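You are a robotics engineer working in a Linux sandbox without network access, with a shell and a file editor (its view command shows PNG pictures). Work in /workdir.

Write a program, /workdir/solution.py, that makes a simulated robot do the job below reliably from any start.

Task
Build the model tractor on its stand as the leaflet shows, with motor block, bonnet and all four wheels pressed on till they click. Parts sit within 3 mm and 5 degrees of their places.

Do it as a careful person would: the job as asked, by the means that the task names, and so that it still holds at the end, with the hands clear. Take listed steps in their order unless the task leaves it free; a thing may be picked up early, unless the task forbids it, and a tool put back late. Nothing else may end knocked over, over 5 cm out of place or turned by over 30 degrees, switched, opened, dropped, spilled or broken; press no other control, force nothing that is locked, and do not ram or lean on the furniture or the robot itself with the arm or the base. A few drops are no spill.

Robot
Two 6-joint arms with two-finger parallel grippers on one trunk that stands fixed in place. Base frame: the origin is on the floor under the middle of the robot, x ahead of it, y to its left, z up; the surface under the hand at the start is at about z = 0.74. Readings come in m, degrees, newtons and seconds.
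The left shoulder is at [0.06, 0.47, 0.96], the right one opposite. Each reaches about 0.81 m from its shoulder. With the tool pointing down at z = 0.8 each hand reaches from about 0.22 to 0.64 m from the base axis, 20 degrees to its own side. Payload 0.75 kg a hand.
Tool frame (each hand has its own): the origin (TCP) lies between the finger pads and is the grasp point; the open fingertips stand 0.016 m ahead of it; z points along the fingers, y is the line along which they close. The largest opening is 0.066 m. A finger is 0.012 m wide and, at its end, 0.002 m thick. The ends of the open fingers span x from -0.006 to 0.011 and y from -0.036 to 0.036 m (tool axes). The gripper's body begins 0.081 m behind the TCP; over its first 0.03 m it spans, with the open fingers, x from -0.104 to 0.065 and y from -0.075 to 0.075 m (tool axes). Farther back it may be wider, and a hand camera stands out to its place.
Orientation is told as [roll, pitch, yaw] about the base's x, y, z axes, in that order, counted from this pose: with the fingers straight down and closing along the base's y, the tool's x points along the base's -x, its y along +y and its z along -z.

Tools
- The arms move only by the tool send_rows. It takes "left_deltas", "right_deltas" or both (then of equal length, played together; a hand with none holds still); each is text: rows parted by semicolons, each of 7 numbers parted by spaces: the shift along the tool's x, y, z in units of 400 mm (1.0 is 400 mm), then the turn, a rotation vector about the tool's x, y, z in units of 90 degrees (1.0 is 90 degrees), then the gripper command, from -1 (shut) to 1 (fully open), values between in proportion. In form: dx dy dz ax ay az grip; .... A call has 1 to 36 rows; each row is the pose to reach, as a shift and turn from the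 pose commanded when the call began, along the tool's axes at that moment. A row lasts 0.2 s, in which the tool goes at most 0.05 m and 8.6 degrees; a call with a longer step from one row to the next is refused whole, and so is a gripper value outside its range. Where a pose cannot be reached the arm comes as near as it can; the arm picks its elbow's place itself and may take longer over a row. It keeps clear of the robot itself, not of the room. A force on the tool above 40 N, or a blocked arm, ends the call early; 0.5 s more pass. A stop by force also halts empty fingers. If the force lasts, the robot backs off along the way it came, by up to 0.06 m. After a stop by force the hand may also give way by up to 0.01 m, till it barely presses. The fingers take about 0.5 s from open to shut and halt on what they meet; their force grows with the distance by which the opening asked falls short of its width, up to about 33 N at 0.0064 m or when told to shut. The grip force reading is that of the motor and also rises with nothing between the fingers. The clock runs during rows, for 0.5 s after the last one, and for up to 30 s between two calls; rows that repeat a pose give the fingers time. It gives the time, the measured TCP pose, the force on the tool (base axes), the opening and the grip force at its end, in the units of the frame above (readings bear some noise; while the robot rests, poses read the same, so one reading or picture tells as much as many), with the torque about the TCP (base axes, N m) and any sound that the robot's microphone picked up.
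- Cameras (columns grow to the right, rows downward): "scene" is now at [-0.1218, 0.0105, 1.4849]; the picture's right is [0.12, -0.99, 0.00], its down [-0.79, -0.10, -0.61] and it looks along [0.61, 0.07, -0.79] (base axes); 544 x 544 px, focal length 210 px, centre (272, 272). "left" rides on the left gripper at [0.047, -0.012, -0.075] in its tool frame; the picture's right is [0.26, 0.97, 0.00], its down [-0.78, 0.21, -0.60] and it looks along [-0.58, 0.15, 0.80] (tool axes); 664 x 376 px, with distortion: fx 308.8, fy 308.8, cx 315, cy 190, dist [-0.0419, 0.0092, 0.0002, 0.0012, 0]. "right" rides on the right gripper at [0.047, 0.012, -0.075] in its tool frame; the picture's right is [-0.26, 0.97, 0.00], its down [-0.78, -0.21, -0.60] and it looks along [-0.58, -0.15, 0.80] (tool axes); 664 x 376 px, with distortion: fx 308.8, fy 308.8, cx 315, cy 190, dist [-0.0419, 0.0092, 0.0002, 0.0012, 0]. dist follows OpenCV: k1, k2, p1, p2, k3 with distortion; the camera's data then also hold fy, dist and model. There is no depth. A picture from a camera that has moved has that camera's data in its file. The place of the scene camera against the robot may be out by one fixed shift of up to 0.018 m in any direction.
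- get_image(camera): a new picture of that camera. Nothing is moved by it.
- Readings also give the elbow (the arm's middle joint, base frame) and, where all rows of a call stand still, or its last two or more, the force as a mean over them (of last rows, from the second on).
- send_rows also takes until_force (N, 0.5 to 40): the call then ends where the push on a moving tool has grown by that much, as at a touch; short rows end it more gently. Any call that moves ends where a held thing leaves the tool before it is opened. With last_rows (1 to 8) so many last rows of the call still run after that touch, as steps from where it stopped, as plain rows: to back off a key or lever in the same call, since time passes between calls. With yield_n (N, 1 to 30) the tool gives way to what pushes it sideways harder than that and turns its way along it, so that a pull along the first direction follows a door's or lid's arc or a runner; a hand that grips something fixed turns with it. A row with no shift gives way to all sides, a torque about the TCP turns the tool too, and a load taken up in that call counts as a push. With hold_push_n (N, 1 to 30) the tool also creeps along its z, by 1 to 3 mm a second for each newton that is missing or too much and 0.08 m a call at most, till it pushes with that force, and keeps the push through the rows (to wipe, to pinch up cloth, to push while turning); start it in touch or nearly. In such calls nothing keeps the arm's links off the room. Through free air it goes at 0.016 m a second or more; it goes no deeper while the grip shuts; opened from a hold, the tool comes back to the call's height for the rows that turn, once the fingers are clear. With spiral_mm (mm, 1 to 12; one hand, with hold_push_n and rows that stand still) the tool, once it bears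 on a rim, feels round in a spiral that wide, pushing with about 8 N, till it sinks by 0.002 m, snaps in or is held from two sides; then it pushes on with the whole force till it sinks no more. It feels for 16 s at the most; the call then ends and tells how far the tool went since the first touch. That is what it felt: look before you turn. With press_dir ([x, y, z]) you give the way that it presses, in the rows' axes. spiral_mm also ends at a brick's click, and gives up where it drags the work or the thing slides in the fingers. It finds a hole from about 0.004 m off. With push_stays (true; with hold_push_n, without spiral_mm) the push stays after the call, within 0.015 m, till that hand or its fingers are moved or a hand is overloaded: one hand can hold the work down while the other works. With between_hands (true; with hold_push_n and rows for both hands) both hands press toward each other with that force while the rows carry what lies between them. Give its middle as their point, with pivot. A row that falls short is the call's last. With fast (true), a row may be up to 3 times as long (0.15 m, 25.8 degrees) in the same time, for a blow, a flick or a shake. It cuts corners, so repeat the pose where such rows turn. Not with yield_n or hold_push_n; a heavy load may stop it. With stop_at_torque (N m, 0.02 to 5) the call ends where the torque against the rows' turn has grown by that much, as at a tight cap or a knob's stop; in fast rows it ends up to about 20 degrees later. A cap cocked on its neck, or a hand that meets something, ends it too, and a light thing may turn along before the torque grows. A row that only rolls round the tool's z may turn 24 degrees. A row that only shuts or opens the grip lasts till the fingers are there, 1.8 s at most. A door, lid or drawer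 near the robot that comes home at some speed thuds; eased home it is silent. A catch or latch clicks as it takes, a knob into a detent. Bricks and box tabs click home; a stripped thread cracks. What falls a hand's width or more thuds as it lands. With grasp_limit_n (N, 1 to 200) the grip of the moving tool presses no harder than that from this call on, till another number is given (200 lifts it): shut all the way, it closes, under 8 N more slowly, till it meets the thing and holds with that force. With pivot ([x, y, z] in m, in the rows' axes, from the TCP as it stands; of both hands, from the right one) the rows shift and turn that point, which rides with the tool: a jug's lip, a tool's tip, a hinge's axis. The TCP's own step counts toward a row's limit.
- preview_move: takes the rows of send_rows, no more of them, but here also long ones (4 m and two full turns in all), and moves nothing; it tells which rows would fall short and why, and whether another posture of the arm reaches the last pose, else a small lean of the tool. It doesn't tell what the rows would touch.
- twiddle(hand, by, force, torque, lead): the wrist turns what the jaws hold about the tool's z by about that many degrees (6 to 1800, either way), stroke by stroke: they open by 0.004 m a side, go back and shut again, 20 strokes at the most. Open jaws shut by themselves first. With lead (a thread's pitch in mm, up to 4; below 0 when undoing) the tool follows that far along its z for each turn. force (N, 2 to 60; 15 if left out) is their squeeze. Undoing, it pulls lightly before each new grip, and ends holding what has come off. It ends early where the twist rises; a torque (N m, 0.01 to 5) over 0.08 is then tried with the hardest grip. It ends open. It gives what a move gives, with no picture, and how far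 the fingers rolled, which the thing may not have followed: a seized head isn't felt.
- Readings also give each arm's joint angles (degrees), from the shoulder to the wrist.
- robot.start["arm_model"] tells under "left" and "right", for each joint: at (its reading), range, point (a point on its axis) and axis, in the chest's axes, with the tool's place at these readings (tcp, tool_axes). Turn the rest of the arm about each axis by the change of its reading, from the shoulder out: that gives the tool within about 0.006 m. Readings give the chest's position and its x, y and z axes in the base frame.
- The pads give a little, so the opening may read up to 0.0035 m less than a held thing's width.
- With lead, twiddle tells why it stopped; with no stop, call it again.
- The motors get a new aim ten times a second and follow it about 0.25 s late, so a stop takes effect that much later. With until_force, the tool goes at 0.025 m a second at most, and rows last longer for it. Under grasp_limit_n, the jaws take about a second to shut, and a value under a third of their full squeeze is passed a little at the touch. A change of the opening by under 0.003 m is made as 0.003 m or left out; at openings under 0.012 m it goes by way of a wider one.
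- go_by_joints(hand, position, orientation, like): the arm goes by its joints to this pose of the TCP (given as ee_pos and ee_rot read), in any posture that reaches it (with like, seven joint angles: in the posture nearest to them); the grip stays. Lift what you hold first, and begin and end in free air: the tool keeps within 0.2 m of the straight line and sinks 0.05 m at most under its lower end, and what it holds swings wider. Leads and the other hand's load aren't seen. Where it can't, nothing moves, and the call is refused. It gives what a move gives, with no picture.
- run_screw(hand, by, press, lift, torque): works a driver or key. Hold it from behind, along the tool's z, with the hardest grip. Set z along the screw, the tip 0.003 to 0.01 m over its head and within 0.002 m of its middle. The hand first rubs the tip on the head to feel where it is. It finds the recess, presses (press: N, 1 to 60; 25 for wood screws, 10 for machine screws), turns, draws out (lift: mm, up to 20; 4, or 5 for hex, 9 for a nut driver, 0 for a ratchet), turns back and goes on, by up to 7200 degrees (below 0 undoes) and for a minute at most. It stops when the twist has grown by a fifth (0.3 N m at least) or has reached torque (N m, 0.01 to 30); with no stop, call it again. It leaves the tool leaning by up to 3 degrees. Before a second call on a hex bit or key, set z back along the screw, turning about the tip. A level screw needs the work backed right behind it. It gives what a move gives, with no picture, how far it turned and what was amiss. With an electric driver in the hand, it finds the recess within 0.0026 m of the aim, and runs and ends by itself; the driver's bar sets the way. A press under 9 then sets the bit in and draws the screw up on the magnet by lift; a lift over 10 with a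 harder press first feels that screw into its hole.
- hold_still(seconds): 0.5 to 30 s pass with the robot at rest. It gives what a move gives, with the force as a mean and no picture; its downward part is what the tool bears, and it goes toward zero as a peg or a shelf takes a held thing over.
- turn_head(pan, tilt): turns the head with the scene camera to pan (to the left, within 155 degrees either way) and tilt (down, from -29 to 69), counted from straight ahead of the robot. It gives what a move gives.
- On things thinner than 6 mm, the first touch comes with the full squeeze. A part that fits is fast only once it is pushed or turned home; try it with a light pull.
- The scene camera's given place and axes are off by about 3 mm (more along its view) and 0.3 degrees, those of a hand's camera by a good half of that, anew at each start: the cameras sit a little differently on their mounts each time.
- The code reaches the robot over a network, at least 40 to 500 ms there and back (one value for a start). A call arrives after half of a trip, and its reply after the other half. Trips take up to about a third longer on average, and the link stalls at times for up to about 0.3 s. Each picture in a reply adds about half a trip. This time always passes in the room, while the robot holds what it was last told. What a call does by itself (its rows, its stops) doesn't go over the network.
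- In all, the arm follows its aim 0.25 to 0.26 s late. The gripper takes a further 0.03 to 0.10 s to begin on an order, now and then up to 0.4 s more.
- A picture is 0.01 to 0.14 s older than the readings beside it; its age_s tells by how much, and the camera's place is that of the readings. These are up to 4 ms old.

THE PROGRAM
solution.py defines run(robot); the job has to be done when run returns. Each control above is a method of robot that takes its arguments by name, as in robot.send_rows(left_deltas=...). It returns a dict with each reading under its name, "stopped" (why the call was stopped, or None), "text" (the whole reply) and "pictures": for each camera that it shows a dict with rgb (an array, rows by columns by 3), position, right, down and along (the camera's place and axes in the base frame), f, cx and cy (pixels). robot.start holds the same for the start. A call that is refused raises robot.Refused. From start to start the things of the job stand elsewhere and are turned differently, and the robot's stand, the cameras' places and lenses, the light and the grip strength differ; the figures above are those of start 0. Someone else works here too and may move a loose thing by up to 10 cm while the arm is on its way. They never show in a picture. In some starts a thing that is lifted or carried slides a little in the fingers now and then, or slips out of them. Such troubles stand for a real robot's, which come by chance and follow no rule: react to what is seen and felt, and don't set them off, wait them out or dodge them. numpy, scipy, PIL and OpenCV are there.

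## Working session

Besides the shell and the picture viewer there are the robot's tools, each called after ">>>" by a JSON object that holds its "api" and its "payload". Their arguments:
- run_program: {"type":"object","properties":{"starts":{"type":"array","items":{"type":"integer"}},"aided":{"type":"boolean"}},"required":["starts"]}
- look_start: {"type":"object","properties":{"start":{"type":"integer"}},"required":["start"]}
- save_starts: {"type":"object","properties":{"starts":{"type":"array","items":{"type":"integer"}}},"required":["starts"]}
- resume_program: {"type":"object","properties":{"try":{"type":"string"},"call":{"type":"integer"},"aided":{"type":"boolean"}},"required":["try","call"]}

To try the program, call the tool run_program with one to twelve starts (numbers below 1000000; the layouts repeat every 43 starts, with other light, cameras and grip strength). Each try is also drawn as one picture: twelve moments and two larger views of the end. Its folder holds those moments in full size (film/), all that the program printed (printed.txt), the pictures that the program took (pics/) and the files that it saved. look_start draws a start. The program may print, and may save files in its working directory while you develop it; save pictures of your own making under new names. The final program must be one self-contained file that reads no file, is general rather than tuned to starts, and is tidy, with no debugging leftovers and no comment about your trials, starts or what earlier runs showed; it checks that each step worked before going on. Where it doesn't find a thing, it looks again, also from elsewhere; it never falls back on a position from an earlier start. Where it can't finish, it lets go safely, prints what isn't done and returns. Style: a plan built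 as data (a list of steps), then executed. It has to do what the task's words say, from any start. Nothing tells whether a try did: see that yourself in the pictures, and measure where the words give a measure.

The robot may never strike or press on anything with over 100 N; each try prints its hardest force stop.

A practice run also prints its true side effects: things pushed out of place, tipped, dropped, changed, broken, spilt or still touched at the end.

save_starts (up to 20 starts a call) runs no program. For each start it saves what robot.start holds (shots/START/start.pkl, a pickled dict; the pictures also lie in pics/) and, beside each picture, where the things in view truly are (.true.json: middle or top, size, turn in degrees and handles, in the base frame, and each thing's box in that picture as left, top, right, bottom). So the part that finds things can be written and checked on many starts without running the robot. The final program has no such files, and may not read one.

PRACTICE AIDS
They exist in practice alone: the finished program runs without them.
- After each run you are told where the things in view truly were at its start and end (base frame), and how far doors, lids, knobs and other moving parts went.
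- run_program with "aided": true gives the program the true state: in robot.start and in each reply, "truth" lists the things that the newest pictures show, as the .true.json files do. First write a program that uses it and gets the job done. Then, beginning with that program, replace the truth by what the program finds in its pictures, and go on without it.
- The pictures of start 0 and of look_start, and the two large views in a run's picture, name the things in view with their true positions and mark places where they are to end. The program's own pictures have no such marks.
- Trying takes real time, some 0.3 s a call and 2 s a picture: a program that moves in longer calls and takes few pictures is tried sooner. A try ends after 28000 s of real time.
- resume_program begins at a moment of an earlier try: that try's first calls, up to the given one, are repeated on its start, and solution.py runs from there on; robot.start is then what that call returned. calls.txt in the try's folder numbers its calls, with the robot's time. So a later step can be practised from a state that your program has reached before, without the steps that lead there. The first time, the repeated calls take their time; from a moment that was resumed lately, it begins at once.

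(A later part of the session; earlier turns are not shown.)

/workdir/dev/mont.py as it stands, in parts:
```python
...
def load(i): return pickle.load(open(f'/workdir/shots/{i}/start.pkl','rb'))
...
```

View /workdir/v/m.png

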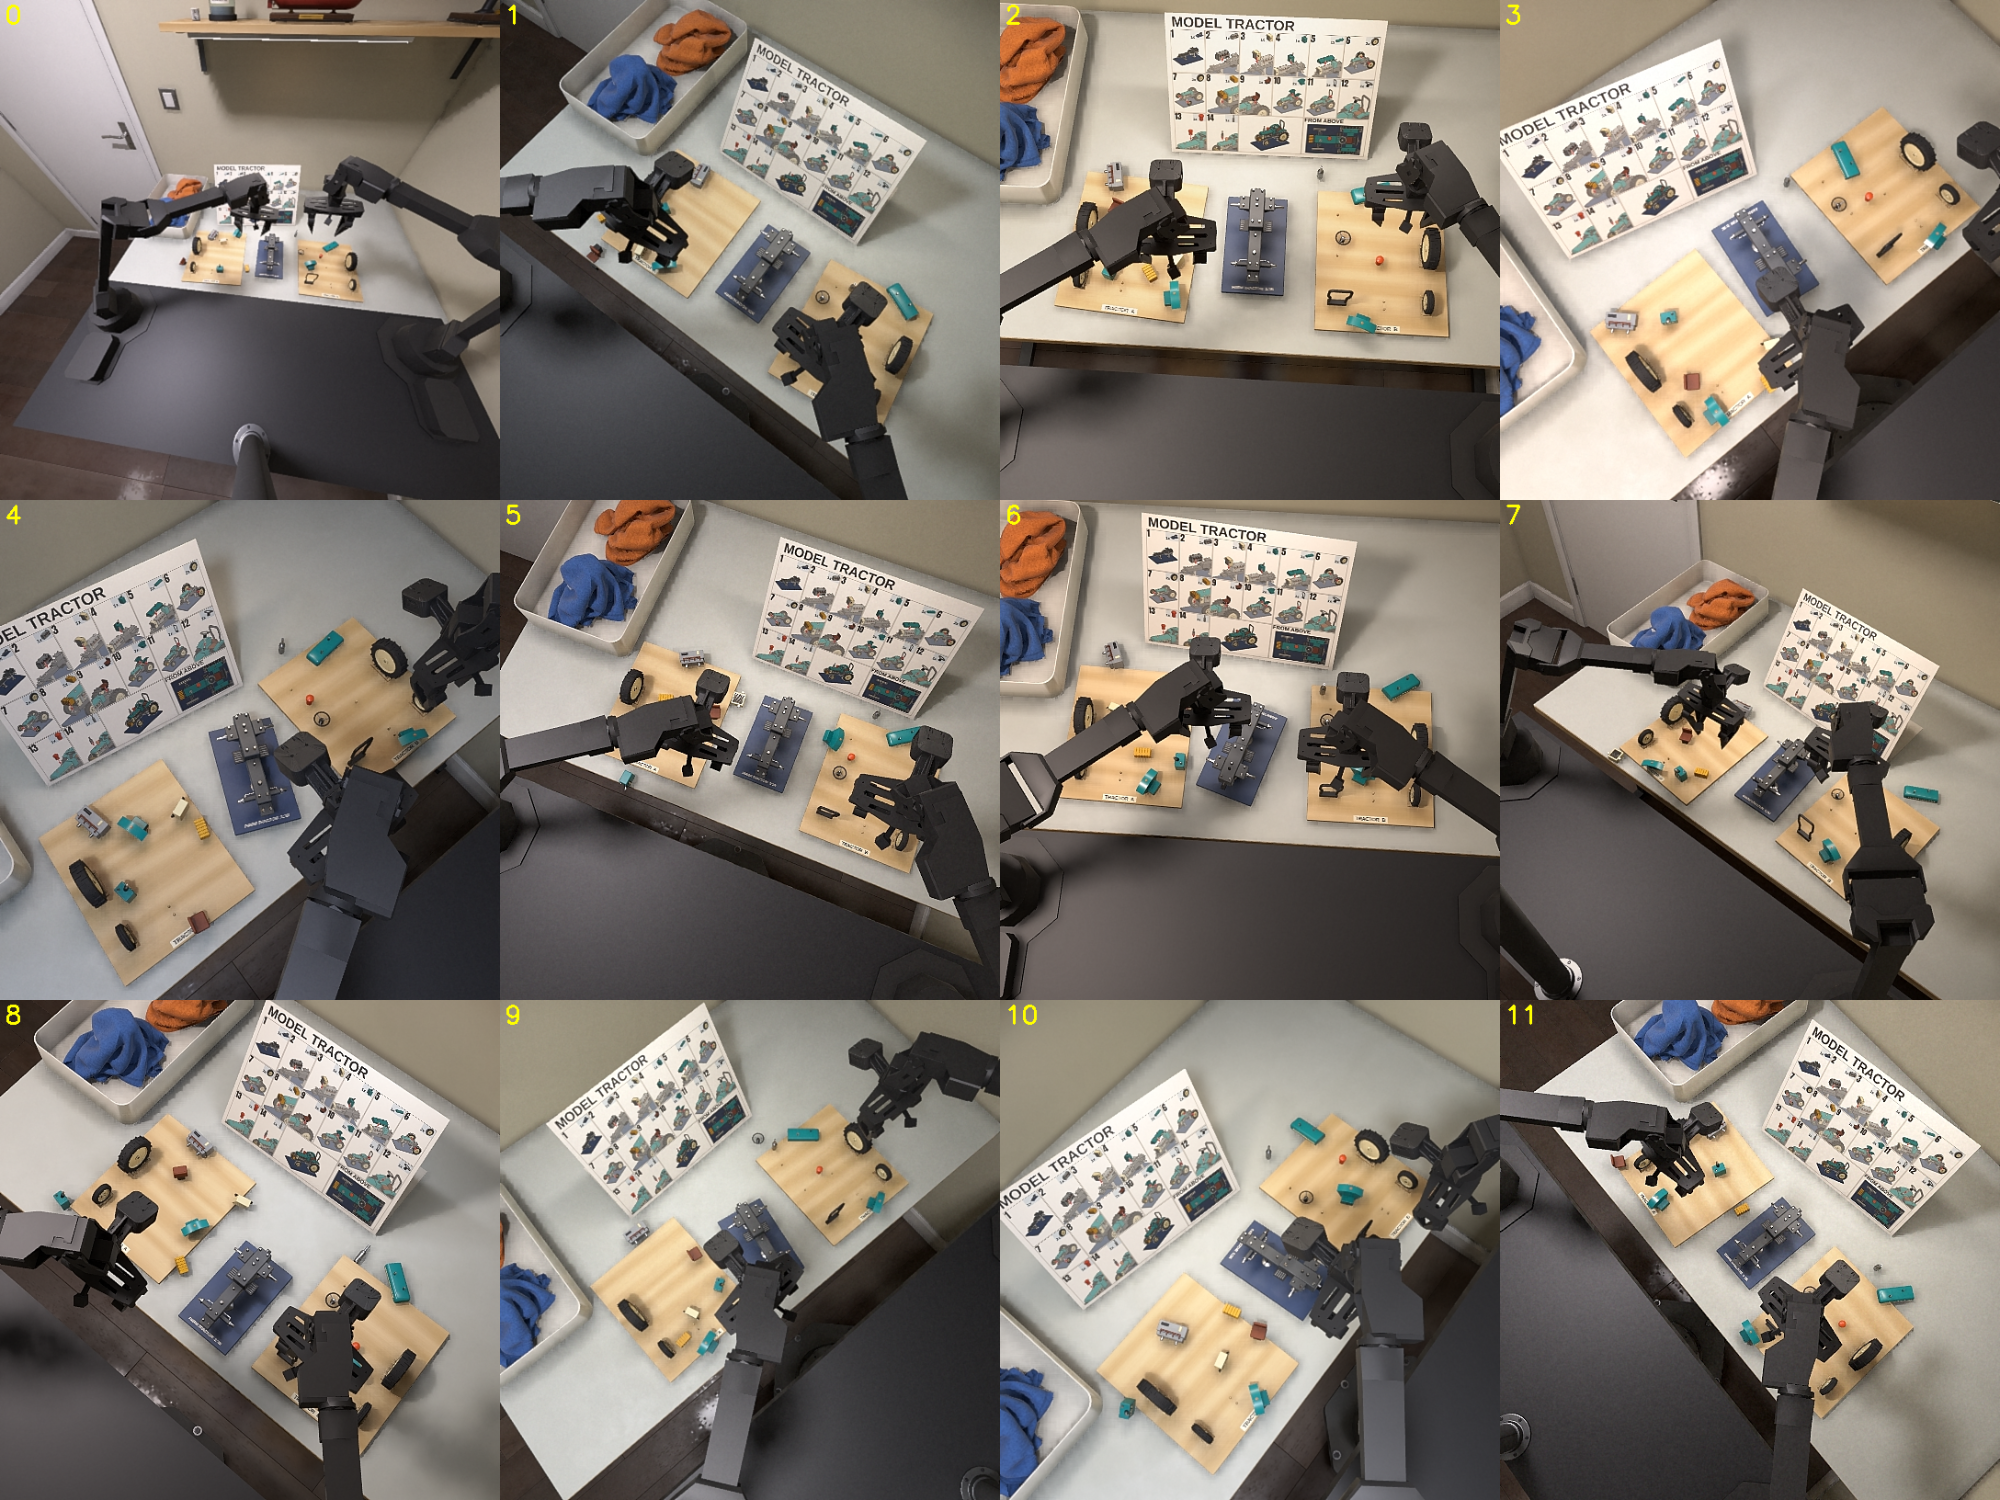

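```bash
cd /workdir; cat > dev/tab.py <<'E'
import json, numpy as np, collections
T=collections.defaultdict(list)
for i in range(43):
    seen={}
    for c in ('scene','left','right'):
        for t in json.load(open(f'shots/{i}/pics/000_{c}.true.json'))['things']:
            seen[(t['name'],tuple(t['centre']))]=t
    for t in seen.values():
        n=t['name']
        if n in('mudguard','rear tractor wheel','front tractor wheel'): n+= ' L' if t['centre'][1]>0 else ' R'
        T[n].append((i,t))
for n,l in T.items():
    c=np.array([t['centre'] for i,t in l])
    print('==',n,len(l),'size',set(tuple(t['size']) for i,t in l),'min',c.min(0),'max',c.max(0), set(k for i,t in l for k in t))
    print('   tilt/foot/top',collections.Counter((t['tilt'],tuple(t['foot_top_z'])) for i,t in l).most_common())
    print('   yaw',sorted(int(t['yaw']) for i,t in l))
E
python3 dev/tab.py
```

```text
== tractor chassis on its stand 43 size {(0.124, 0.21, 0.088)} min [ 0.352 -0.071  0.784] max [0.543 0.063 0.784] {'foot_top_z', 'box', 'tilt', 'name', 'yaw', 'size', 'centre'}
   tilt/foot/top [((0, (0.74, 0.828)), 43)]
   yaw [-113, -98, -92, -92, -91, -91, -91, -90, -90, -90, -90, -90, -90, -90, -90, -90, -90, -90, -90, -90, -90, -90, -90, -90, -90, -90, -90, -85, -78, -77, -75, 1, 71, 72, 81, 84, 84, 90, 91, 93, 95, 95, 105]
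== radiator grille 43 size {(0.043, 0.016, 0.03)} min [0.264 0.083 0.748] max [0.635 0.364 0.764] {'foot_top_z', 'box', 'tilt', 'name', 'yaw', 'size', 'centre'}
   tilt/foot/top [((0, (0.749, 0.779)), 40), ((90, (0.74, 0.756)), 2), ((27, (0.737, 0.784)), 1)]
   yaw [-176, -175, -172, -171, -156, -154, -140, -128, -112, -109, -90, -75, -66, -65, -61, -61, -38, -33, -19, -4, 5, 5, 14, 19, 38, 58, 58, 67, 67, 73, 73, 74, 95, 98, 101, 105, 111, 114, 139, 150, 160, 166, 176]
== dash and fuel tank 43 size {(0.03, 0.023, 0.044)} min [0.256 0.066 0.75 ] max [0.557 0.456 0.771] {'foot_top_z', 'box', 'tilt', 'name', 'yaw', 'size', 'centre'}
   tilt/foot/top [((0, (0.749, 0.793)), 31), ((90, (0.74, 0.77)), 5), ((86, (0.737, 0.763)), 2), ((0, (0.74, 0.784)), 1), ((27, (0.74, 0.795)), 1), ((31, (0.74, 0.793)), 1), ((90, (0.74, 0.763)), 1), ((20, (0.739, 0.794)), 1)]
   yaw [-169, -137, -123, -121, -115, -101, -86, -85, -84, -69, -35, -30, -30, -22, -17, 0, 8, 13, 14, 17, 19, 46, 51, 61, 64, 68, 74, 78, 79, 85, 105, 108, 119, 120, 123, 124, 125, 134, 153, 156, 162, 166, 170]
== steering wheel 43 size {(0.032, 0.032, 0.017)} min [ 0.405 -0.274  0.748] max [ 0.688 -0.104  0.757] {'foot_top_z', 'box', 'tilt', 'name', 'yaw', 'size', 'centre'}
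   tilt/foot/top [((0, (0.749, 0.766)), 42), ((0, (0.74, 0.757)), 1)]
   yaw [-179, -168, -161, -145, -144, -139, -110, -90, -90, -90, -90, -90, -90, -89, -78, -60, -52, -30, -28, -27, -13, -12, -2, 1, 3, 11, 19, 24, 52, 53, 53, 80, 81, 93, 114, 134, 145, 151, 152, 160, 162, 166, 178]
== exhaust stack 43 size {(0.012, 0.012, 0.048)} min [ 0.508 -0.232  0.746] max [ 0.684 -0.08   0.773] {'foot_top_z', 'box', 'tilt', 'name', 'yaw', 'size', 'centre'}
   tilt/foot/top [((0, (0.74, 0.788)), 26), ((0, (0.749, 0.797)), 16), ((90, (0.737, 0.755)), 1)]
   yaw [-180, -175, -159, -147, -116, -114, -110, -110, -104, -97, -91, -77, -56, -47, -41, -40, -11, -4, 2, 8, 19, 27, 38, 51, 60, 66, 68, 69, 71, 80, 81, 82, 90, 100, 111, 113, 113, 115, 116, 117, 138, 139, 161]
== air cleaner 43 size {(0.016, 0.016, 0.022)} min [ 0.393 -0.304  0.76 ] max [ 0.567 -0.115  0.76 ] {'foot_top_z', 'box', 'tilt', 'name', 'yaw', 'size', 'centre'}
   tilt/foot/top [((0, (0.749, 0.771)), 43)]
   yaw [-168, -157, -139, -132, -129, -119, -117, -115, -115, -95, -92, -90, -90, -90, -73, -53, -41, -30, -29, -28, -15, -3, 16, 17, 19, 22, 23, 32, 71, 73, 77, 84, 88, 88, 89, 92, 115, 120, 124, 130, 133, 159, 177]
== brown tractor seat 43 size {(0.03, 0.028, 0.035)} min [0.239 0.07  0.749] max [0.57  0.458 0.766] {'foot_top_z', 'box', 'tilt', 'name', 'yaw', 'size', 'centre'}
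   tilt/foot/top [((0, (0.749, 0.784)), 34), ((81, (0.737, 0.77)), 3), ((24, (0.74, 0.783)), 1), ((90, (0.74, 0.77)), 1), ((30, (0.739, 0.784)), 1), ((25, (0.738, 0.787)), 1), ((60, (0.734, 0.777)), 1), ((144, (0.726, 0.771)), 1)]
   yaw [-169, -169, -156, -144, -143, -134, -125, -112, -112, -80, -75, -72, -68, -51, -34, -26, -22, -15, -11, -7, -7, 36, 45, 46, 54, 61, 71, 73, 77, 82, 88, 105, 106, 111, 113, 129, 139, 148, 157, 165, 171, 171, 178]
== roll bar 43 size {(0.05, 0.01, 0.08)} min [ 0.296 -0.24   0.789] max [ 0.423 -0.118  0.789] {'foot_top_z', 'box', 'tilt', 'name', 'yaw', 'size', 'centre'}
   tilt/foot/top [((0, (0.749, 0.829)), 43)]
   yaw [-100, -97, -96, -93, -92, -92, -91, -91, -91, -91, -90, -90, -90, -90, -90, -90, -90, -90, -90, -90, -90, -90, -90, -90, -90, -90, -90, -90, -90, -90, -90, -90, -90, -90, -90, -90, -89, -89, -88, -88, -88, -85, -84]
== front ballast 42 size {(0.034, 0.018, 0.018)} min [0.275 0.06  0.749] max [0.576 0.426 0.758] {'foot_top_z', 'box', 'tilt', 'name', 'yaw', 'size', 'centre'}
   tilt/foot/top [((0, (0.749, 0.767)), 37), ((90, (0.74, 0.758)), 3), ((0, (0.74, 0.758)), 1), ((21, (0.74, 0.771)), 1)]
   yaw [-170, -165, -149, -140, -93, -82, -81, -75, -71, -68, -55, -50, -28, -20, -17, -16, -16, -12, -5, 3, 3, 3, 12, 15, 15, 23, 25, 28, 35, 45, 48, 59, 87, 91, 92, 96, 107, 108, 126, 128, 141, 161]
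== mudguard L 43 size {(0.032, 0.056, 0.034)} min [0.288 0.114 0.751] max [0.593 0.446 0.766] {'foot_top_z', 'box', 'tilt', 'name', 'yaw', 'size', 'centre'}
   tilt/foot/top [((0, (0.749, 0.783)), 38), ((0, (0.749, 0.784)), 3), ((0, (0.74, 0.775)), 1), ((57, (0.728, 0.773)), 1)]
   yaw [-179, -168, -158, -157, -137, -131, -121, -117, -111, -109, -103, -97, -96, -91, -89, -89, -80, -70, -67, -67, -25, -23, -20, 3, 8, 17, 19, 19, 54, 62, 69, 86, 87, 88, 89, 89, 90, 93, 96, 97, 98, 99, 108]
== mudguard R 43 size {(0.032, 0.056, 0.034)} min [ 0.293 -0.383  0.751] max [ 0.529 -0.12   0.766] {'foot_top_z', 'box', 'tilt', 'name', 'yaw', 'size', 'centre'}
   tilt/foot/top [((0, (0.749, 0.783)), 40), ((37, (0.731, 0.778)), 1), ((57, (0.728, 0.773)), 1), ((0, (0.74, 0.775)), 1)]
   yaw [-172, -172, -171, -164, -150, -149, -141, -102, -97, -90, -90, -88, -83, -82, -81, -66, -45, -25, -24, -13, -13, -10, -9, 0, 1, 7, 8, 12, 19, 41, 47, 52, 84, 91, 96, 118, 124, 128, 152, 163, 163, 164, 176]
== grey motor block 43 size {(0.028, 0.058, 0.038)} min [0.488 0.17  0.754] max [0.677 0.364 0.763] {'foot_top_z', 'box', 'tilt', 'name', 'yaw', 'size', 'centre'}
   tilt/foot/top [((90, (0.749, 0.777)), 26), ((90, (0.74, 0.768)), 4), ((96, (0.737, 0.782)), 2), ((90, (0.739, 0.778)), 1), ((114, (0.733, 0.78)), 1), ((115, (0.733, 0.782)), 1), ((91, (0.739, 0.775)), 1), ((122, (0.732, 0.777)), 1), ((102, (0.736, 0.779)), 1), ((79, (0.738, 0.788)), 1), ((93, (0.738, 0.776)), 1), ((124, (0.732, 0.777)), 1), ((76, (0.739, 0.783)), 1), ((107, (0.734, 0.785)), 1)]
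   yaw [-168, -107, -95, -91, -79, -77, -51, -51, -30, -19, -16, -12, -9, -6, -6, -3, -2, 0, 0, 0, 0, 1, 4, 5, 6, 12, 21, 26, 41, 61, 61, 62, 81, 89, 99, 100, 110, 135, 155, 161, 164, 171, 179]
== teal bonnet 43 size {(0.033, 0.081, 0.022)} min [ 0.495 -0.352  0.751] max [ 0.673 -0.188  0.76 ] {'foot_top_z', 'box', 'tilt', 'name', 'yaw', 'size', 'centre'}
   tilt/foot/top [((0, (0.749, 0.771)), 25), ((8, (0.74, 0.773)), 3), ((0, (0.74, 0.762)), 2), ((8, (0.74, 0.774)), 2), ((10, (0.74, 0.773)), 2), ((13, (0.74, 0.776)), 2), ((13, (0.74, 0.778)), 1), ((9, (0.74, 0.774)), 1), ((10, (0.74, 0.776)), 1), ((11, (0.74, 0.777)), 1), ((10, (0.74, 0.775)), 1), ((12, (0.74, 0.776)), 1), ((14, (0.74, 0.776)), 1)]
   yaw [-176, -172, -164, -163, -161, -154, -147, -136, -135, -123, -122, -112, -109, -97, -93, -93, -90, -90, -84, -45, -43, -40, -31, -28, -27, -22, -3, 10, 16, 24, 36, 37, 58, 63, 73, 75, 83, 99, 110, 144, 145, 155, 155]
== rear tractor wheel L 43 size {(0.083, 0.083, 0.022)} min [0.396 0.27  0.791] max [0.531 0.385 0.791] {'foot_top_z', 'tilt', 'name', 'yaw', 'size', 'centre'}
   tilt/foot/top [((90, (0.749, 0.832)), 43)]
   yaw [-4, -3, -3, -2, -1, -1, -1, -1, -1, 0, 0, 0, 0, 1, 2, 2, 2, 2, 2, 2, 3, 3, 3, 3, 3, 3, 3, 5, 5, 5, 6, 6, 6, 6, 6, 7, 7, 8, 8, 8, 8, 9, 10]
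== front tractor wheel L 43 size {(0.047, 0.047, 0.014)} min [0.29  0.252 0.773] max [0.426 0.384 0.773] {'foot_top_z', 'tilt', 'name', 'yaw', 'size', 'centre'}
   tilt/foot/top [((90, (0.749, 0.796)), 43)]
   yaw [-5, -4, -4, -4, -3, -2, -1, -1, 0, 0, 0, 0, 0, 0, 0, 0, 1, 1, 1, 1, 1, 2, 2, 2, 3, 3, 3, 3, 3, 4, 4, 5, 5, 5, 5, 5, 5, 6, 6, 7, 7, 8, 8]
== rear tractor wheel R 42 size {(0.083, 0.083, 0.022)} min [ 0.413 -0.411  0.791] max [ 0.524 -0.302  0.791] {'foot_top_z', 'box', 'tilt', 'name', 'yaw', 'size', 'centre'}
   tilt/foot/top [((90, (0.749, 0.832)), 42)]
   yaw [-4, -4, -2, 1, 2, 3, 3, 3, 3, 3, 3, 3, 3, 3, 3, 3, 4, 4, 4, 4, 4, 4, 4, 4, 4, 5, 5, 5, 5, 5, 5, 5, 5, 5, 5, 5, 6, 6, 7, 7, 11, 12]
== front tractor wheel R 2 size {(0.047, 0.047, 0.014)} min [ 0.327 -0.414  0.773] max [ 0.427 -0.293  0.773] {'foot_top_z', 'box', 'tilt', 'name', 'yaw', 'size', 'centre'}
   tilt/foot/top [((90, (0.749, 0.796)), 2)]
   yaw [-5, 2]
```

```bash
cd /workdir; cat > dev/basic.py <<'E'
import numpy as np, cv2, time, pickle, os
from scipy.spatial.transform import Rotation as Rot
R0=np.diag([-1.,1,-1])
def rpy2R(r): return Rot.from_euler('xyz',r,degrees=True).as_matrix()@R0
def R2rpy(R): return Rot.from_matrix(R@R0).as_euler('xyz',degrees=True)
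def T(R=np.eye(3),p=(0,0,0)):
    M=np.eye(4); M[:3,:3]=R; M[:3,3]=p; return M
def inv(M): return T(M[:3,:3].T,-M[:3,:3].T@M[:3,3])
def camT(p): return T(np.array([p['right'],p['down'],p['along']]).T,p['position'])
def ortho(M):
    u,s,v=np.linalg.svd(M[:3,:3]); return T(u@v,M[:3,3])
class Bot:
    def __init__(s,robot):
        s.r=robot; s.last=robot.start
        s.cmd={h:s.pose(h) for h in('left','right')}
        s.grip={'left':1.,'right':1.}
        s.mount={h:inv(s.pose(h))@ortho(camT(robot.start['pictures'][h])) for h in('left','right') if h in robot.start.get('pictures',{})}
        s.log=[]
    def pose(s,h): return T(rpy2R(s.last[h+'_ee_rot']),s.last[h+'_ee_pos'])
    def move(s,h,goal,grip=None,v=0.03,w=7,hold=0,**kw):
        if grip is not None: s.grip[h]=grip
        while True:
            D=inv(s.cmd[h])@goal; rv=Rot.from_matrix(D[:3,:3]).as_rotvec(); p=D[:3,3]
            n=max(1,int(np.ceil(max(np.linalg.norm(p)/v,np.degrees(np.linalg.norm(rv))/w))))
            m=min(n,36-hold)
            fr=[(i+1)/n for i in range(m)]; fr+=[fr[-1]]*hold
            rows='; '.join(' '.join('%.5f'%x for x in [*(p*f/0.4),*(rv*f/(np.pi/2)),s.grip[h]]) for f in fr)
            t=time.time()
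            s.last=s.r.send_rows(**{h+'_deltas':rows},**kw)
            s.cmd[h]=s.cmd[h]@T(Rot.from_rotvec(rv*fr[-1]).as_matrix(),p*fr[-1])
            E=inv(s.cmd[h])@s.pose(h)
            print(h,'moved',np.round(s.cmd[h][:3,3],4),'err',np.round((s.pose(h)-s.cmd[h])[:3,3]*1000,1),np.round(Rot.from_matrix(E[:3,:3]).as_rotvec(degrees=True),1),'F',s.last[h+'_ft_force'],s.last['stopped'],'%.1fs'%(time.time()-t),list(s.last.get('pictures',{})))
            if m==n or s.last['stopped']: return s.last
    def snap(s,c,tag=''):
        r=s.r.get_image(camera=c); s.log.append((c,tag,r)); return r
    def look_pose(s,h,eye,at,down_hint):
        a=np.array(at,float)-eye; a/=np.linalg.norm(a)
        r=np.cross(down_hint,a); r/=np.linalg.norm(r); d=np.cross(a,r)
        return T(np.array([r,d,a]).T,eye)@inv(s.mount[h])
    def save(s): pickle.dump(s.log,open('log.pkl','wb'))
E
cat > dev/e1.py <<'E'
def run(robot):
    print(os.getcwd(),os.listdir('.'),os.path.exists('/workdir/dev'),os.cpu_count())
    print([m for m in dir(robot) if not m.startswith('_')])
    b=Bot(robot)
    r=b.move('right',T(rpy2R([0,0,0]),[0.33,-0.3,1.0]))
    print(r['text'])
    r=b.snap('right'); print(r['text'], list(r))
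    b.move('left',T(rpy2R([0,0,0]),[0.45,0.03,0.97]))
    b.snap('left')
    for y in (0.13,0.04,-0.05):
        for x,z in((0.58,0.93),(0.56,0.87)):
            b.move('left',T(rpy2R([0,-25,0]),[x,y,z]))
            b.snap('left')
    b.move('left',T(rpy2R([0,0,0]),[0.35,0.25,1.0]))
    b.snap('scene')
    b.save()
E
cat dev/basic.py dev/e1.py > solution.py
```

```text
(no output)
```

>>> {"api": "run_program", "payload": {"starts": [0], "aided": true}}

```text
start 0: the program ran to its end; ended at 17 s after 18 calls; force stops 0; side effects: none; picture: runs/005_start0/film.png
truly, at the start (base frame, m): tractor chassis on its stand middle [0.418, -0.015, 0.784], turned -90.0 degrees; radiator grille middle [0.477, 0.219, 0.764], turned 105.0 degrees; dash and fuel tank middle [0.319, 0.201, 0.771], turned -85.0 degrees; steering wheel middle [0.459, -0.159, 0.757], turned 114.0 degrees; exhaust stack middle [0.578, -0.138, 0.764], turned 51.0 degrees; air cleaner middle [0.449, -0.25, 0.76], turned -3.0 degrees; brown tractor seat middle [0.339, 0.382, 0.761], turned 171.0 degrees; roll bar middle [0.306, -0.187, 0.789], turned -91.0 degrees; front ballast middle [0.347, 0.085, 0.749], turned -165.0 degrees; mudguard middle [0.537, 0.156, 0.766], turned 69.0 degrees; mudguard middle [0.386, -0.199, 0.766], turned 19.0 degrees; grey motor block middle [0.513, 0.276, 0.763], turned -107.0 degrees; teal bonnet middle [0.519, -0.307, 0.76], turned 37.0 degrees; rear tractor wheel middle [0.416, 0.329, 0.791], turned 7.0 degrees; front tractor wheel middle [0.312, 0.321, 0.773], turned 5.0 degrees; rear tractor wheel middle [0.413, -0.368, 0.791], turned 3.0 degrees
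truly, at the end (base frame, m): tractor chassis on its stand middle [0.417, -0.012, 0.784], turned -88.0 degrees; radiator grille middle [0.477, 0.219, 0.764], turned 105.0 degrees; dash and fuel tank middle [0.319, 0.201, 0.771], turned -85.0 degrees; steering wheel middle [0.459, -0.159, 0.757], turned 114.0 degrees; exhaust stack middle [0.578, -0.138, 0.764], turned 51.0 degrees; air cleaner middle [0.449, -0.25, 0.76], turned -3.0 degrees; brown tractor seat middle [0.339, 0.382, 0.761], turned 171.0 degrees; roll bar middle [0.306, -0.187, 0.789], turned -91.0 degrees; front ballast middle [0.347, 0.085, 0.749], turned -165.0 degrees; mudguard middle [0.537, 0.156, 0.766], turned 69.0 degrees; mudguard middle [0.386, -0.199, 0.766], turned 19.0 degrees; grey motor block middle [0.513, 0.276, 0.763], turned -107.0 degrees; teal bonnet middle [0.519, -0.307, 0.76], turned 37.0 degrees; rear tractor wheel middle [0.416, 0.329, 0.791], turned 7.0 degrees; front tractor wheel middle [0.312, 0.321, 0.773], turned 5.0 degrees; rear tractor wheel middle [0.413, -0.368, 0.791], turned 3.0 degrees
/workdir/runs/005_start0 ['.link', 'solution.py', 'printed.txt', 'pics'] True 2
['Refused', 'start']
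right moved [ 0.33 -0.3   1.  ] err [ 0.5  1.6 -2.1] [-0.   0.5  0.1] F [6.0, 3.9, 1.7] None 1.8s []
time_s: 1.9
left_ee_pos: [0.345, 0.0694, 0.999]
left_ee_rot: [0.9, 0.7, -0.3]
left_ft_force: [-4.7, 7.1, -3.6]
left_wrist_torque: [-0.13, -0.19, 0.03]
left_finger_gap: 0.066
left_finger_force: 0.1
left_joint angles: [54.6, 28.5, 0.0, 60.8, 0.1, 91.8, 54.2]
left_elbow: [0.173, 0.3111, 1.1949]
right_ee_pos: [0.3305, -0.2984, 0.9979]
right_ee_rot: [0.0, 0.5, -0.1]
right_ft_force: [6.0, 3.9, 1.7]
right_wrist_torque: [-0.15, 0.08, 0.02]
right_finger_gap: 0.066
right_finger_force: 0.2
right_joint angles: [32.2, -5.7, 0.0, 108.6, 0.3, 77.6, 32.2]
right_elbow: [0.0851, -0.4541, 1.264]
right joints allow a turn about the tool's z of: [140.0, -200.0]
chest position: [0.0, 0.0, 0.9602]
chest axes: [[1.0, 0.0, 0.0], [0.0, 1.0, 0.0], [0.0, 0.0, 1.0]]
head pan, tilt: [7.0, 52.3]
taken ['stopped', 'text', 'taken', 'truth', 'pictures']
left moved [0.45 0.03 0.97] err [-23.6  11.9   3.1] [-0.8  0.8 -0.1] F [0.3, -0.7, -0.2] None 1.3s []
left moved [0.58 0.13 0.93] err [-24.    9.6  -7.3] [-0.4  1.7 -0.1] F [12.4, -9.5, 0.2] None 1.6s []
left moved [0.56 0.13 0.87] err [-25.5  11.1  -2.8] [-0.5  1.3  0.1] F [9.7, -6.9, -1.9] None 1.1s []
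left moved [0.58 0.04 0.93] err [-25.6  13.4   9.6] [ 0.4 -0.1  0. ] F [-6.2, 5.2, -0.7] None 1.2s []
left moved [0.56 0.04 0.87] err [-26.4  16.1 -11.9] [-1.2  1.8  0.4] F [13.4, -14.1, -2.2] None 1.4s []
left moved [ 0.58 -0.05  0.93] err [-40.8  79.7 -42.8] [-0.7  1.   0.5] F [-3.5, 3.0, 2.2] None 1.0s []
left moved [ 0.56 -0.05  0.87] err [-41.7  78.7 -50. ] [-0.8  1.2  0.3] F [12.7, -14.5, -2.5] None 1.0s []
left moved [0.35 0.25 1.  ] err [-36.3  76.1 -36.8] [ 0.3 -0.1  0.3] F [5.6, -3.2, -0.5] None 2.5s []
```

```bash
cd /workdir; ls -la runs/005_start0 runs/005_start0/pics; cat runs/005_start0/calls.txt | cut -c1-200 | head -30; python3 - <<'E'
import pickle,cv2,numpy as np
L=pickle.load(open('runs/005_start0/log.pkl','rb'))
print(L[0][2]['taken'],L[0][2]['text'],L[0][2]['truth'].keys() if isinstance(L[0][2]['truth'],dict) else L[0][2]['truth'][:2])
ims=[r['pictures'][c]['rgb'][::-1,::-1,::-1] for c,t,r in L if c!='scene']
cv2.imwrite('v/m.png',np.vstack([np.hstack(ims[j*2:j*2+2]) for j in range(4)]))
E
```

```text
runs/005_start0:
total 7580
drwxr-xr-x 4 agent agent    4096 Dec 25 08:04 .
drwxr-xr-x 4 agent agent    4096 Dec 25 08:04 ..
-rw-r--r-- 1 agent agent     341 Jan  1  1970 calls.txt
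drwxr-xr-x 2 agent agent    4096 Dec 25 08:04 film
-rw-r--r-- 1 agent agent  824681 Jan  1  1970 film.png
-rw-r--r-- 1 agent agent 6905548 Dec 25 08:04 log.pkl
drwxr-xr-x 2 agent agent    4096 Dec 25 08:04 pics
-rw-r--r-- 1 agent agent    1859 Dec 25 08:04 printed.txt
-rw-r--r-- 1 agent agent    2975 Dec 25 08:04 solution.py

runs/005_start0/pics:
total 4612
drwxr-xr-x 2 agent agent   4096 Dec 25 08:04 .
drwxr-xr-x 4 agent agent   4096 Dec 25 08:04 ..
-rw-r--r-- 1 agent agent    275 Jan  1  1970 000_left.json
-rw-r--r-- 1 agent agent 411877 Jan  1  1970 000_left.png
-rw-r--r-- 1 agent agent    276 Jan  1  1970 000_right.json
-rw-r--r-- 1 agent agent 311906 Jan  1  1970 000_right.png
-rw-r--r-- 1 agent agent    198 Jan  1  1970 000_scene.json
-rw-r--r-- 1 agent agent 370534 Jan  1  1970 000_scene.png
-rw-r--r-- 1 agent agent    279 Jan  1  1970 002_right.json
-rw-r--r-- 1 agent agent 294367 Jan  1  1970 002_right.png
-rw-r--r-- 1 agent agent    274 Jan  1  1970 004_left.json
-rw-r--r-- 1 agent agent 413368 Jan  1  1970 004_left.png
-rw-r--r-- 1 agent agent    274 Jan  1  1970 007_left.json
-rw-r--r-- 1 agent agent 412889 Jan  1  1970 007_left.png
-rw-r--r-- 1 agent agent    277 Jan  1  1970 009_left.json
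-rw-r--r-- 1 agent agent 407872 Jan  1  1970 009_left.png
-rw-r--r-- 1 agent agent    274 Jan  1  1970 011_left.json
-rw-r--r-- 1 agent agent 409143 Jan  1  1970 011_left.png
-rw-r--r-- 1 agent agent    276 Jan  1  1970 013_left.json
-rw-r--r-- 1 agent agent 415494 Jan  1  1970 013_left.png
-rw-r--r-- 1 agent agent    276 Jan  1  1970 016_left.json
-rw-r--r-- 1 agent agent 414536 Jan  1  1970 016_left.png
-rw-r--r-- 1 agent agent    276 Jan  1  1970 018_left.json
-rw-r--r-- 1 agent agent 412197 Jan  1  1970 018_left.png
-rw-r--r-- 1 agent agent    198 Jan  1  1970 020_scene.json
-rw-r--r-- 1 agent agent 370900 Jan  1  1970 020_scene.png
1 1.9 s send_rows
2 2.0 s get_image
3 3.5 s send_rows
4 3.7 s get_image
5 5.7 s send_rows
6 5.9 s get_image
7 7.2 s send_rows
8 7.3 s get_image
9 9.0 s send_rows
10 9.1 s get_image
11 10.4 s send_rows
12 10.6 s get_image
13 12.0 s send_rows
14 12.1 s get_image
15 13.5 s send_rows
16 13.6 s get_image
17 17.0 s send_rows
18 17.1 s get_image
 taken [{'name': 'tractor chassis on its stand', 'centre': [0.418, -0.015, 0.784], 'size': [0.124, 0.21, 0.088], 'yaw': -90.0, 'tilt': 0, 'foot_top_z': [0.74, 0.828]}, {'name': 'radiator grille', 'centre': [0.477, 0.219, 0.764], 'size': [0.043, 0.016, 0.03], 'yaw': 105.0, 'tilt': 0, 'foot_top_z': [0.749, 0.779]}]
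```

View /workdir/v/m.png

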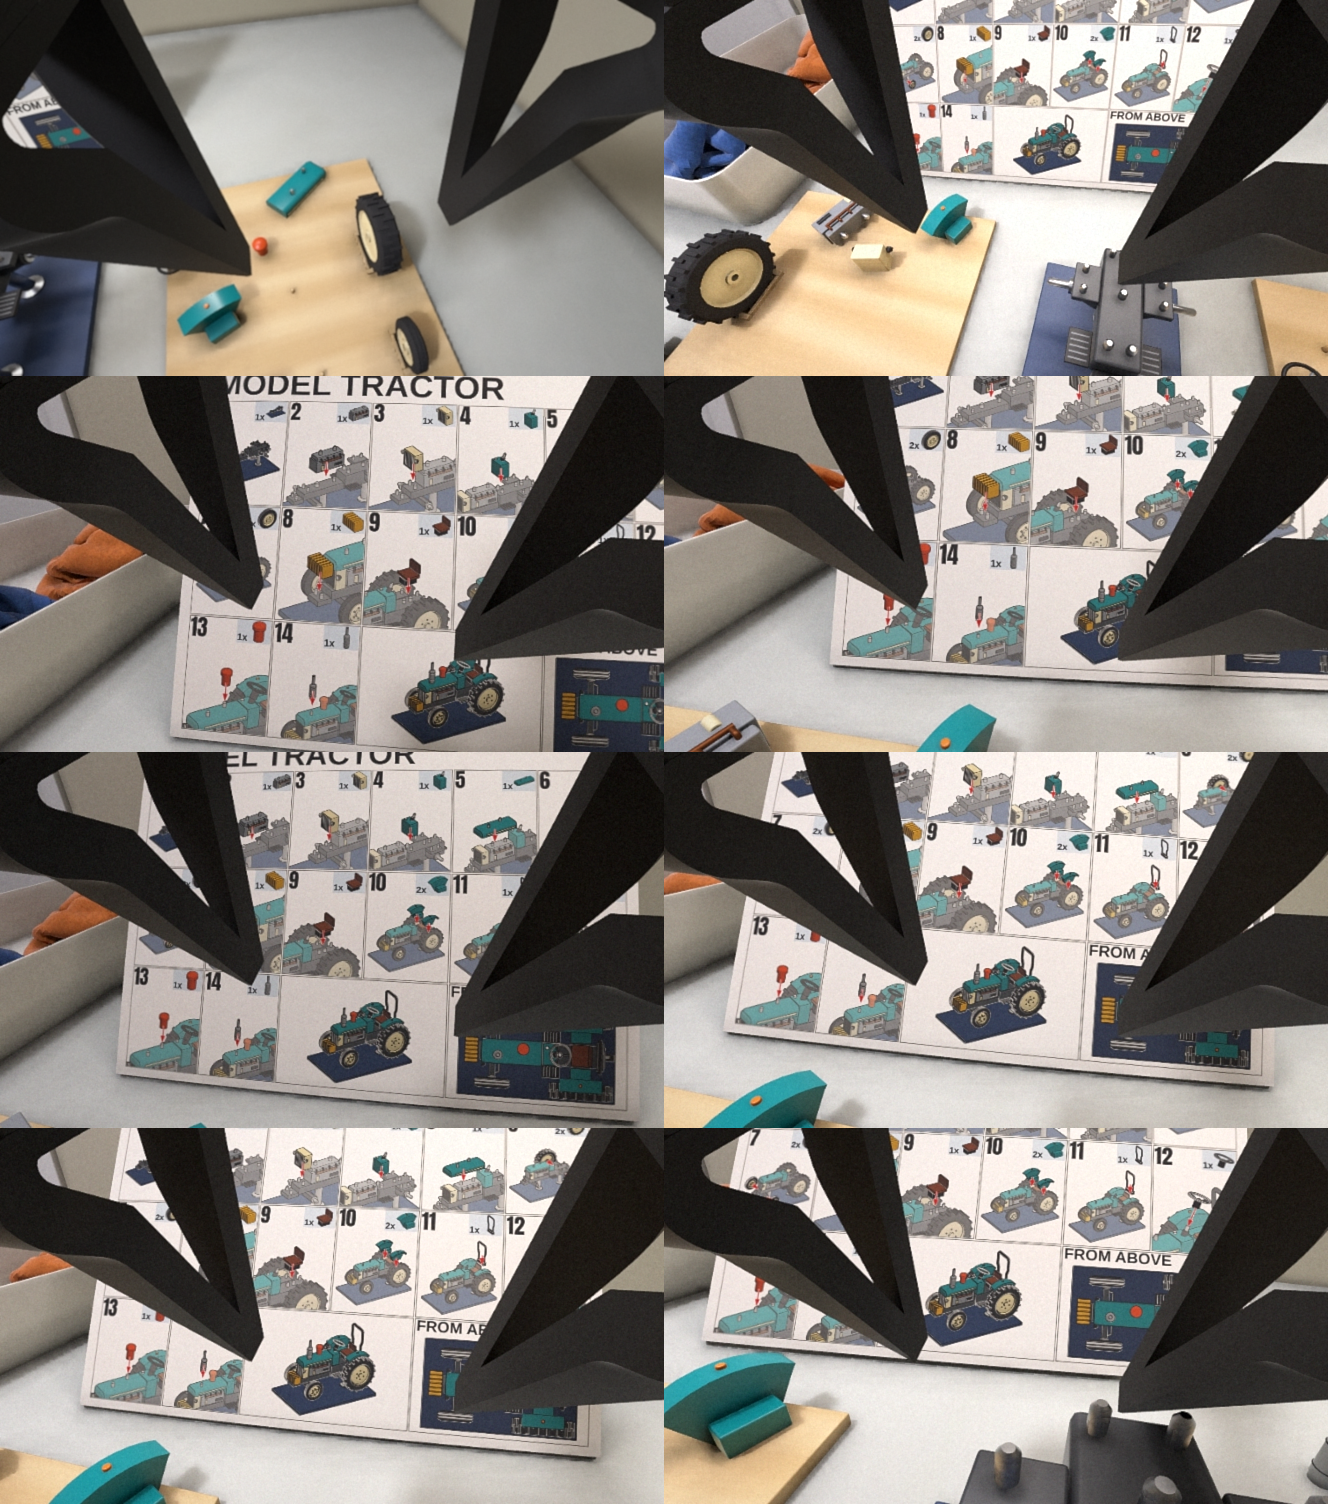

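```bash
cd /workdir; python3 -c "import torch" ; python3 -c "import numba"; python3 -c "import sklearn"; python3 -c "import matplotlib; print('mpl')"; which gcc cc g++ clang; python3 --version; pip list 2>/dev/null | head -40; python3 - <<'E'
import pickle,cv2,numpy as np
L=pickle.load(open('runs/005_start0/log.pkl','rb'))
ims=[r['pictures'][c]['rgb'][::-1,::-1,::-1] for c,t,r in L if c!='scene']
a=cv2.resize(ims[2][20:376,160:560],None,fx=3,fy=3,interpolation=cv2.INTER_CUBIC)
b=cv2.resize(ims[7][0:356,300:560],None,fx=3,fy=3,interpolation=cv2.INTER_CUBIC)
cv2.imwrite('v/m.png',np.hstack([a,b]))
E
```

```text
Python 3.13.15Traceback (most recent call last):
  File "<string>", line 1, in <module>
    import torch
ModuleNotFoundError: No module named 'torch'
Traceback (most recent call last):
  File "<string>", line 1, in <module>
    import numba
ModuleNotFoundError: No module named 'numba'
Traceback (most recent call last):
  File "<string>", line 1, in <module>
    import sklearn
ModuleNotFoundError: No module named 'sklearn'
Traceback (most recent call last):
  File "<string>", line 1, in <module>
    import matplotlib; print('mpl')
    ^^^^^^^^^^^^^^^^^
ModuleNotFoundError: No module named 'matplotlib'
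which: no gcc in (/usr/local/sbin:/usr/local/bin:/usr/sbin:/usr/bin:/sbin:/bin)
which: no cc in (/usr/local/sbin:/usr/local/bin:/usr/sbin:/usr/bin:/sbin:/bin)
which: no g++ in (/usr/local/sbin:/usr/local/bin:/usr/sbin:/usr/bin:/sbin:/bin)
which: no clang in (/usr/local/sbin:/usr/local/bin:/usr/sbin:/usr/bin:/sbin:/bin)
```

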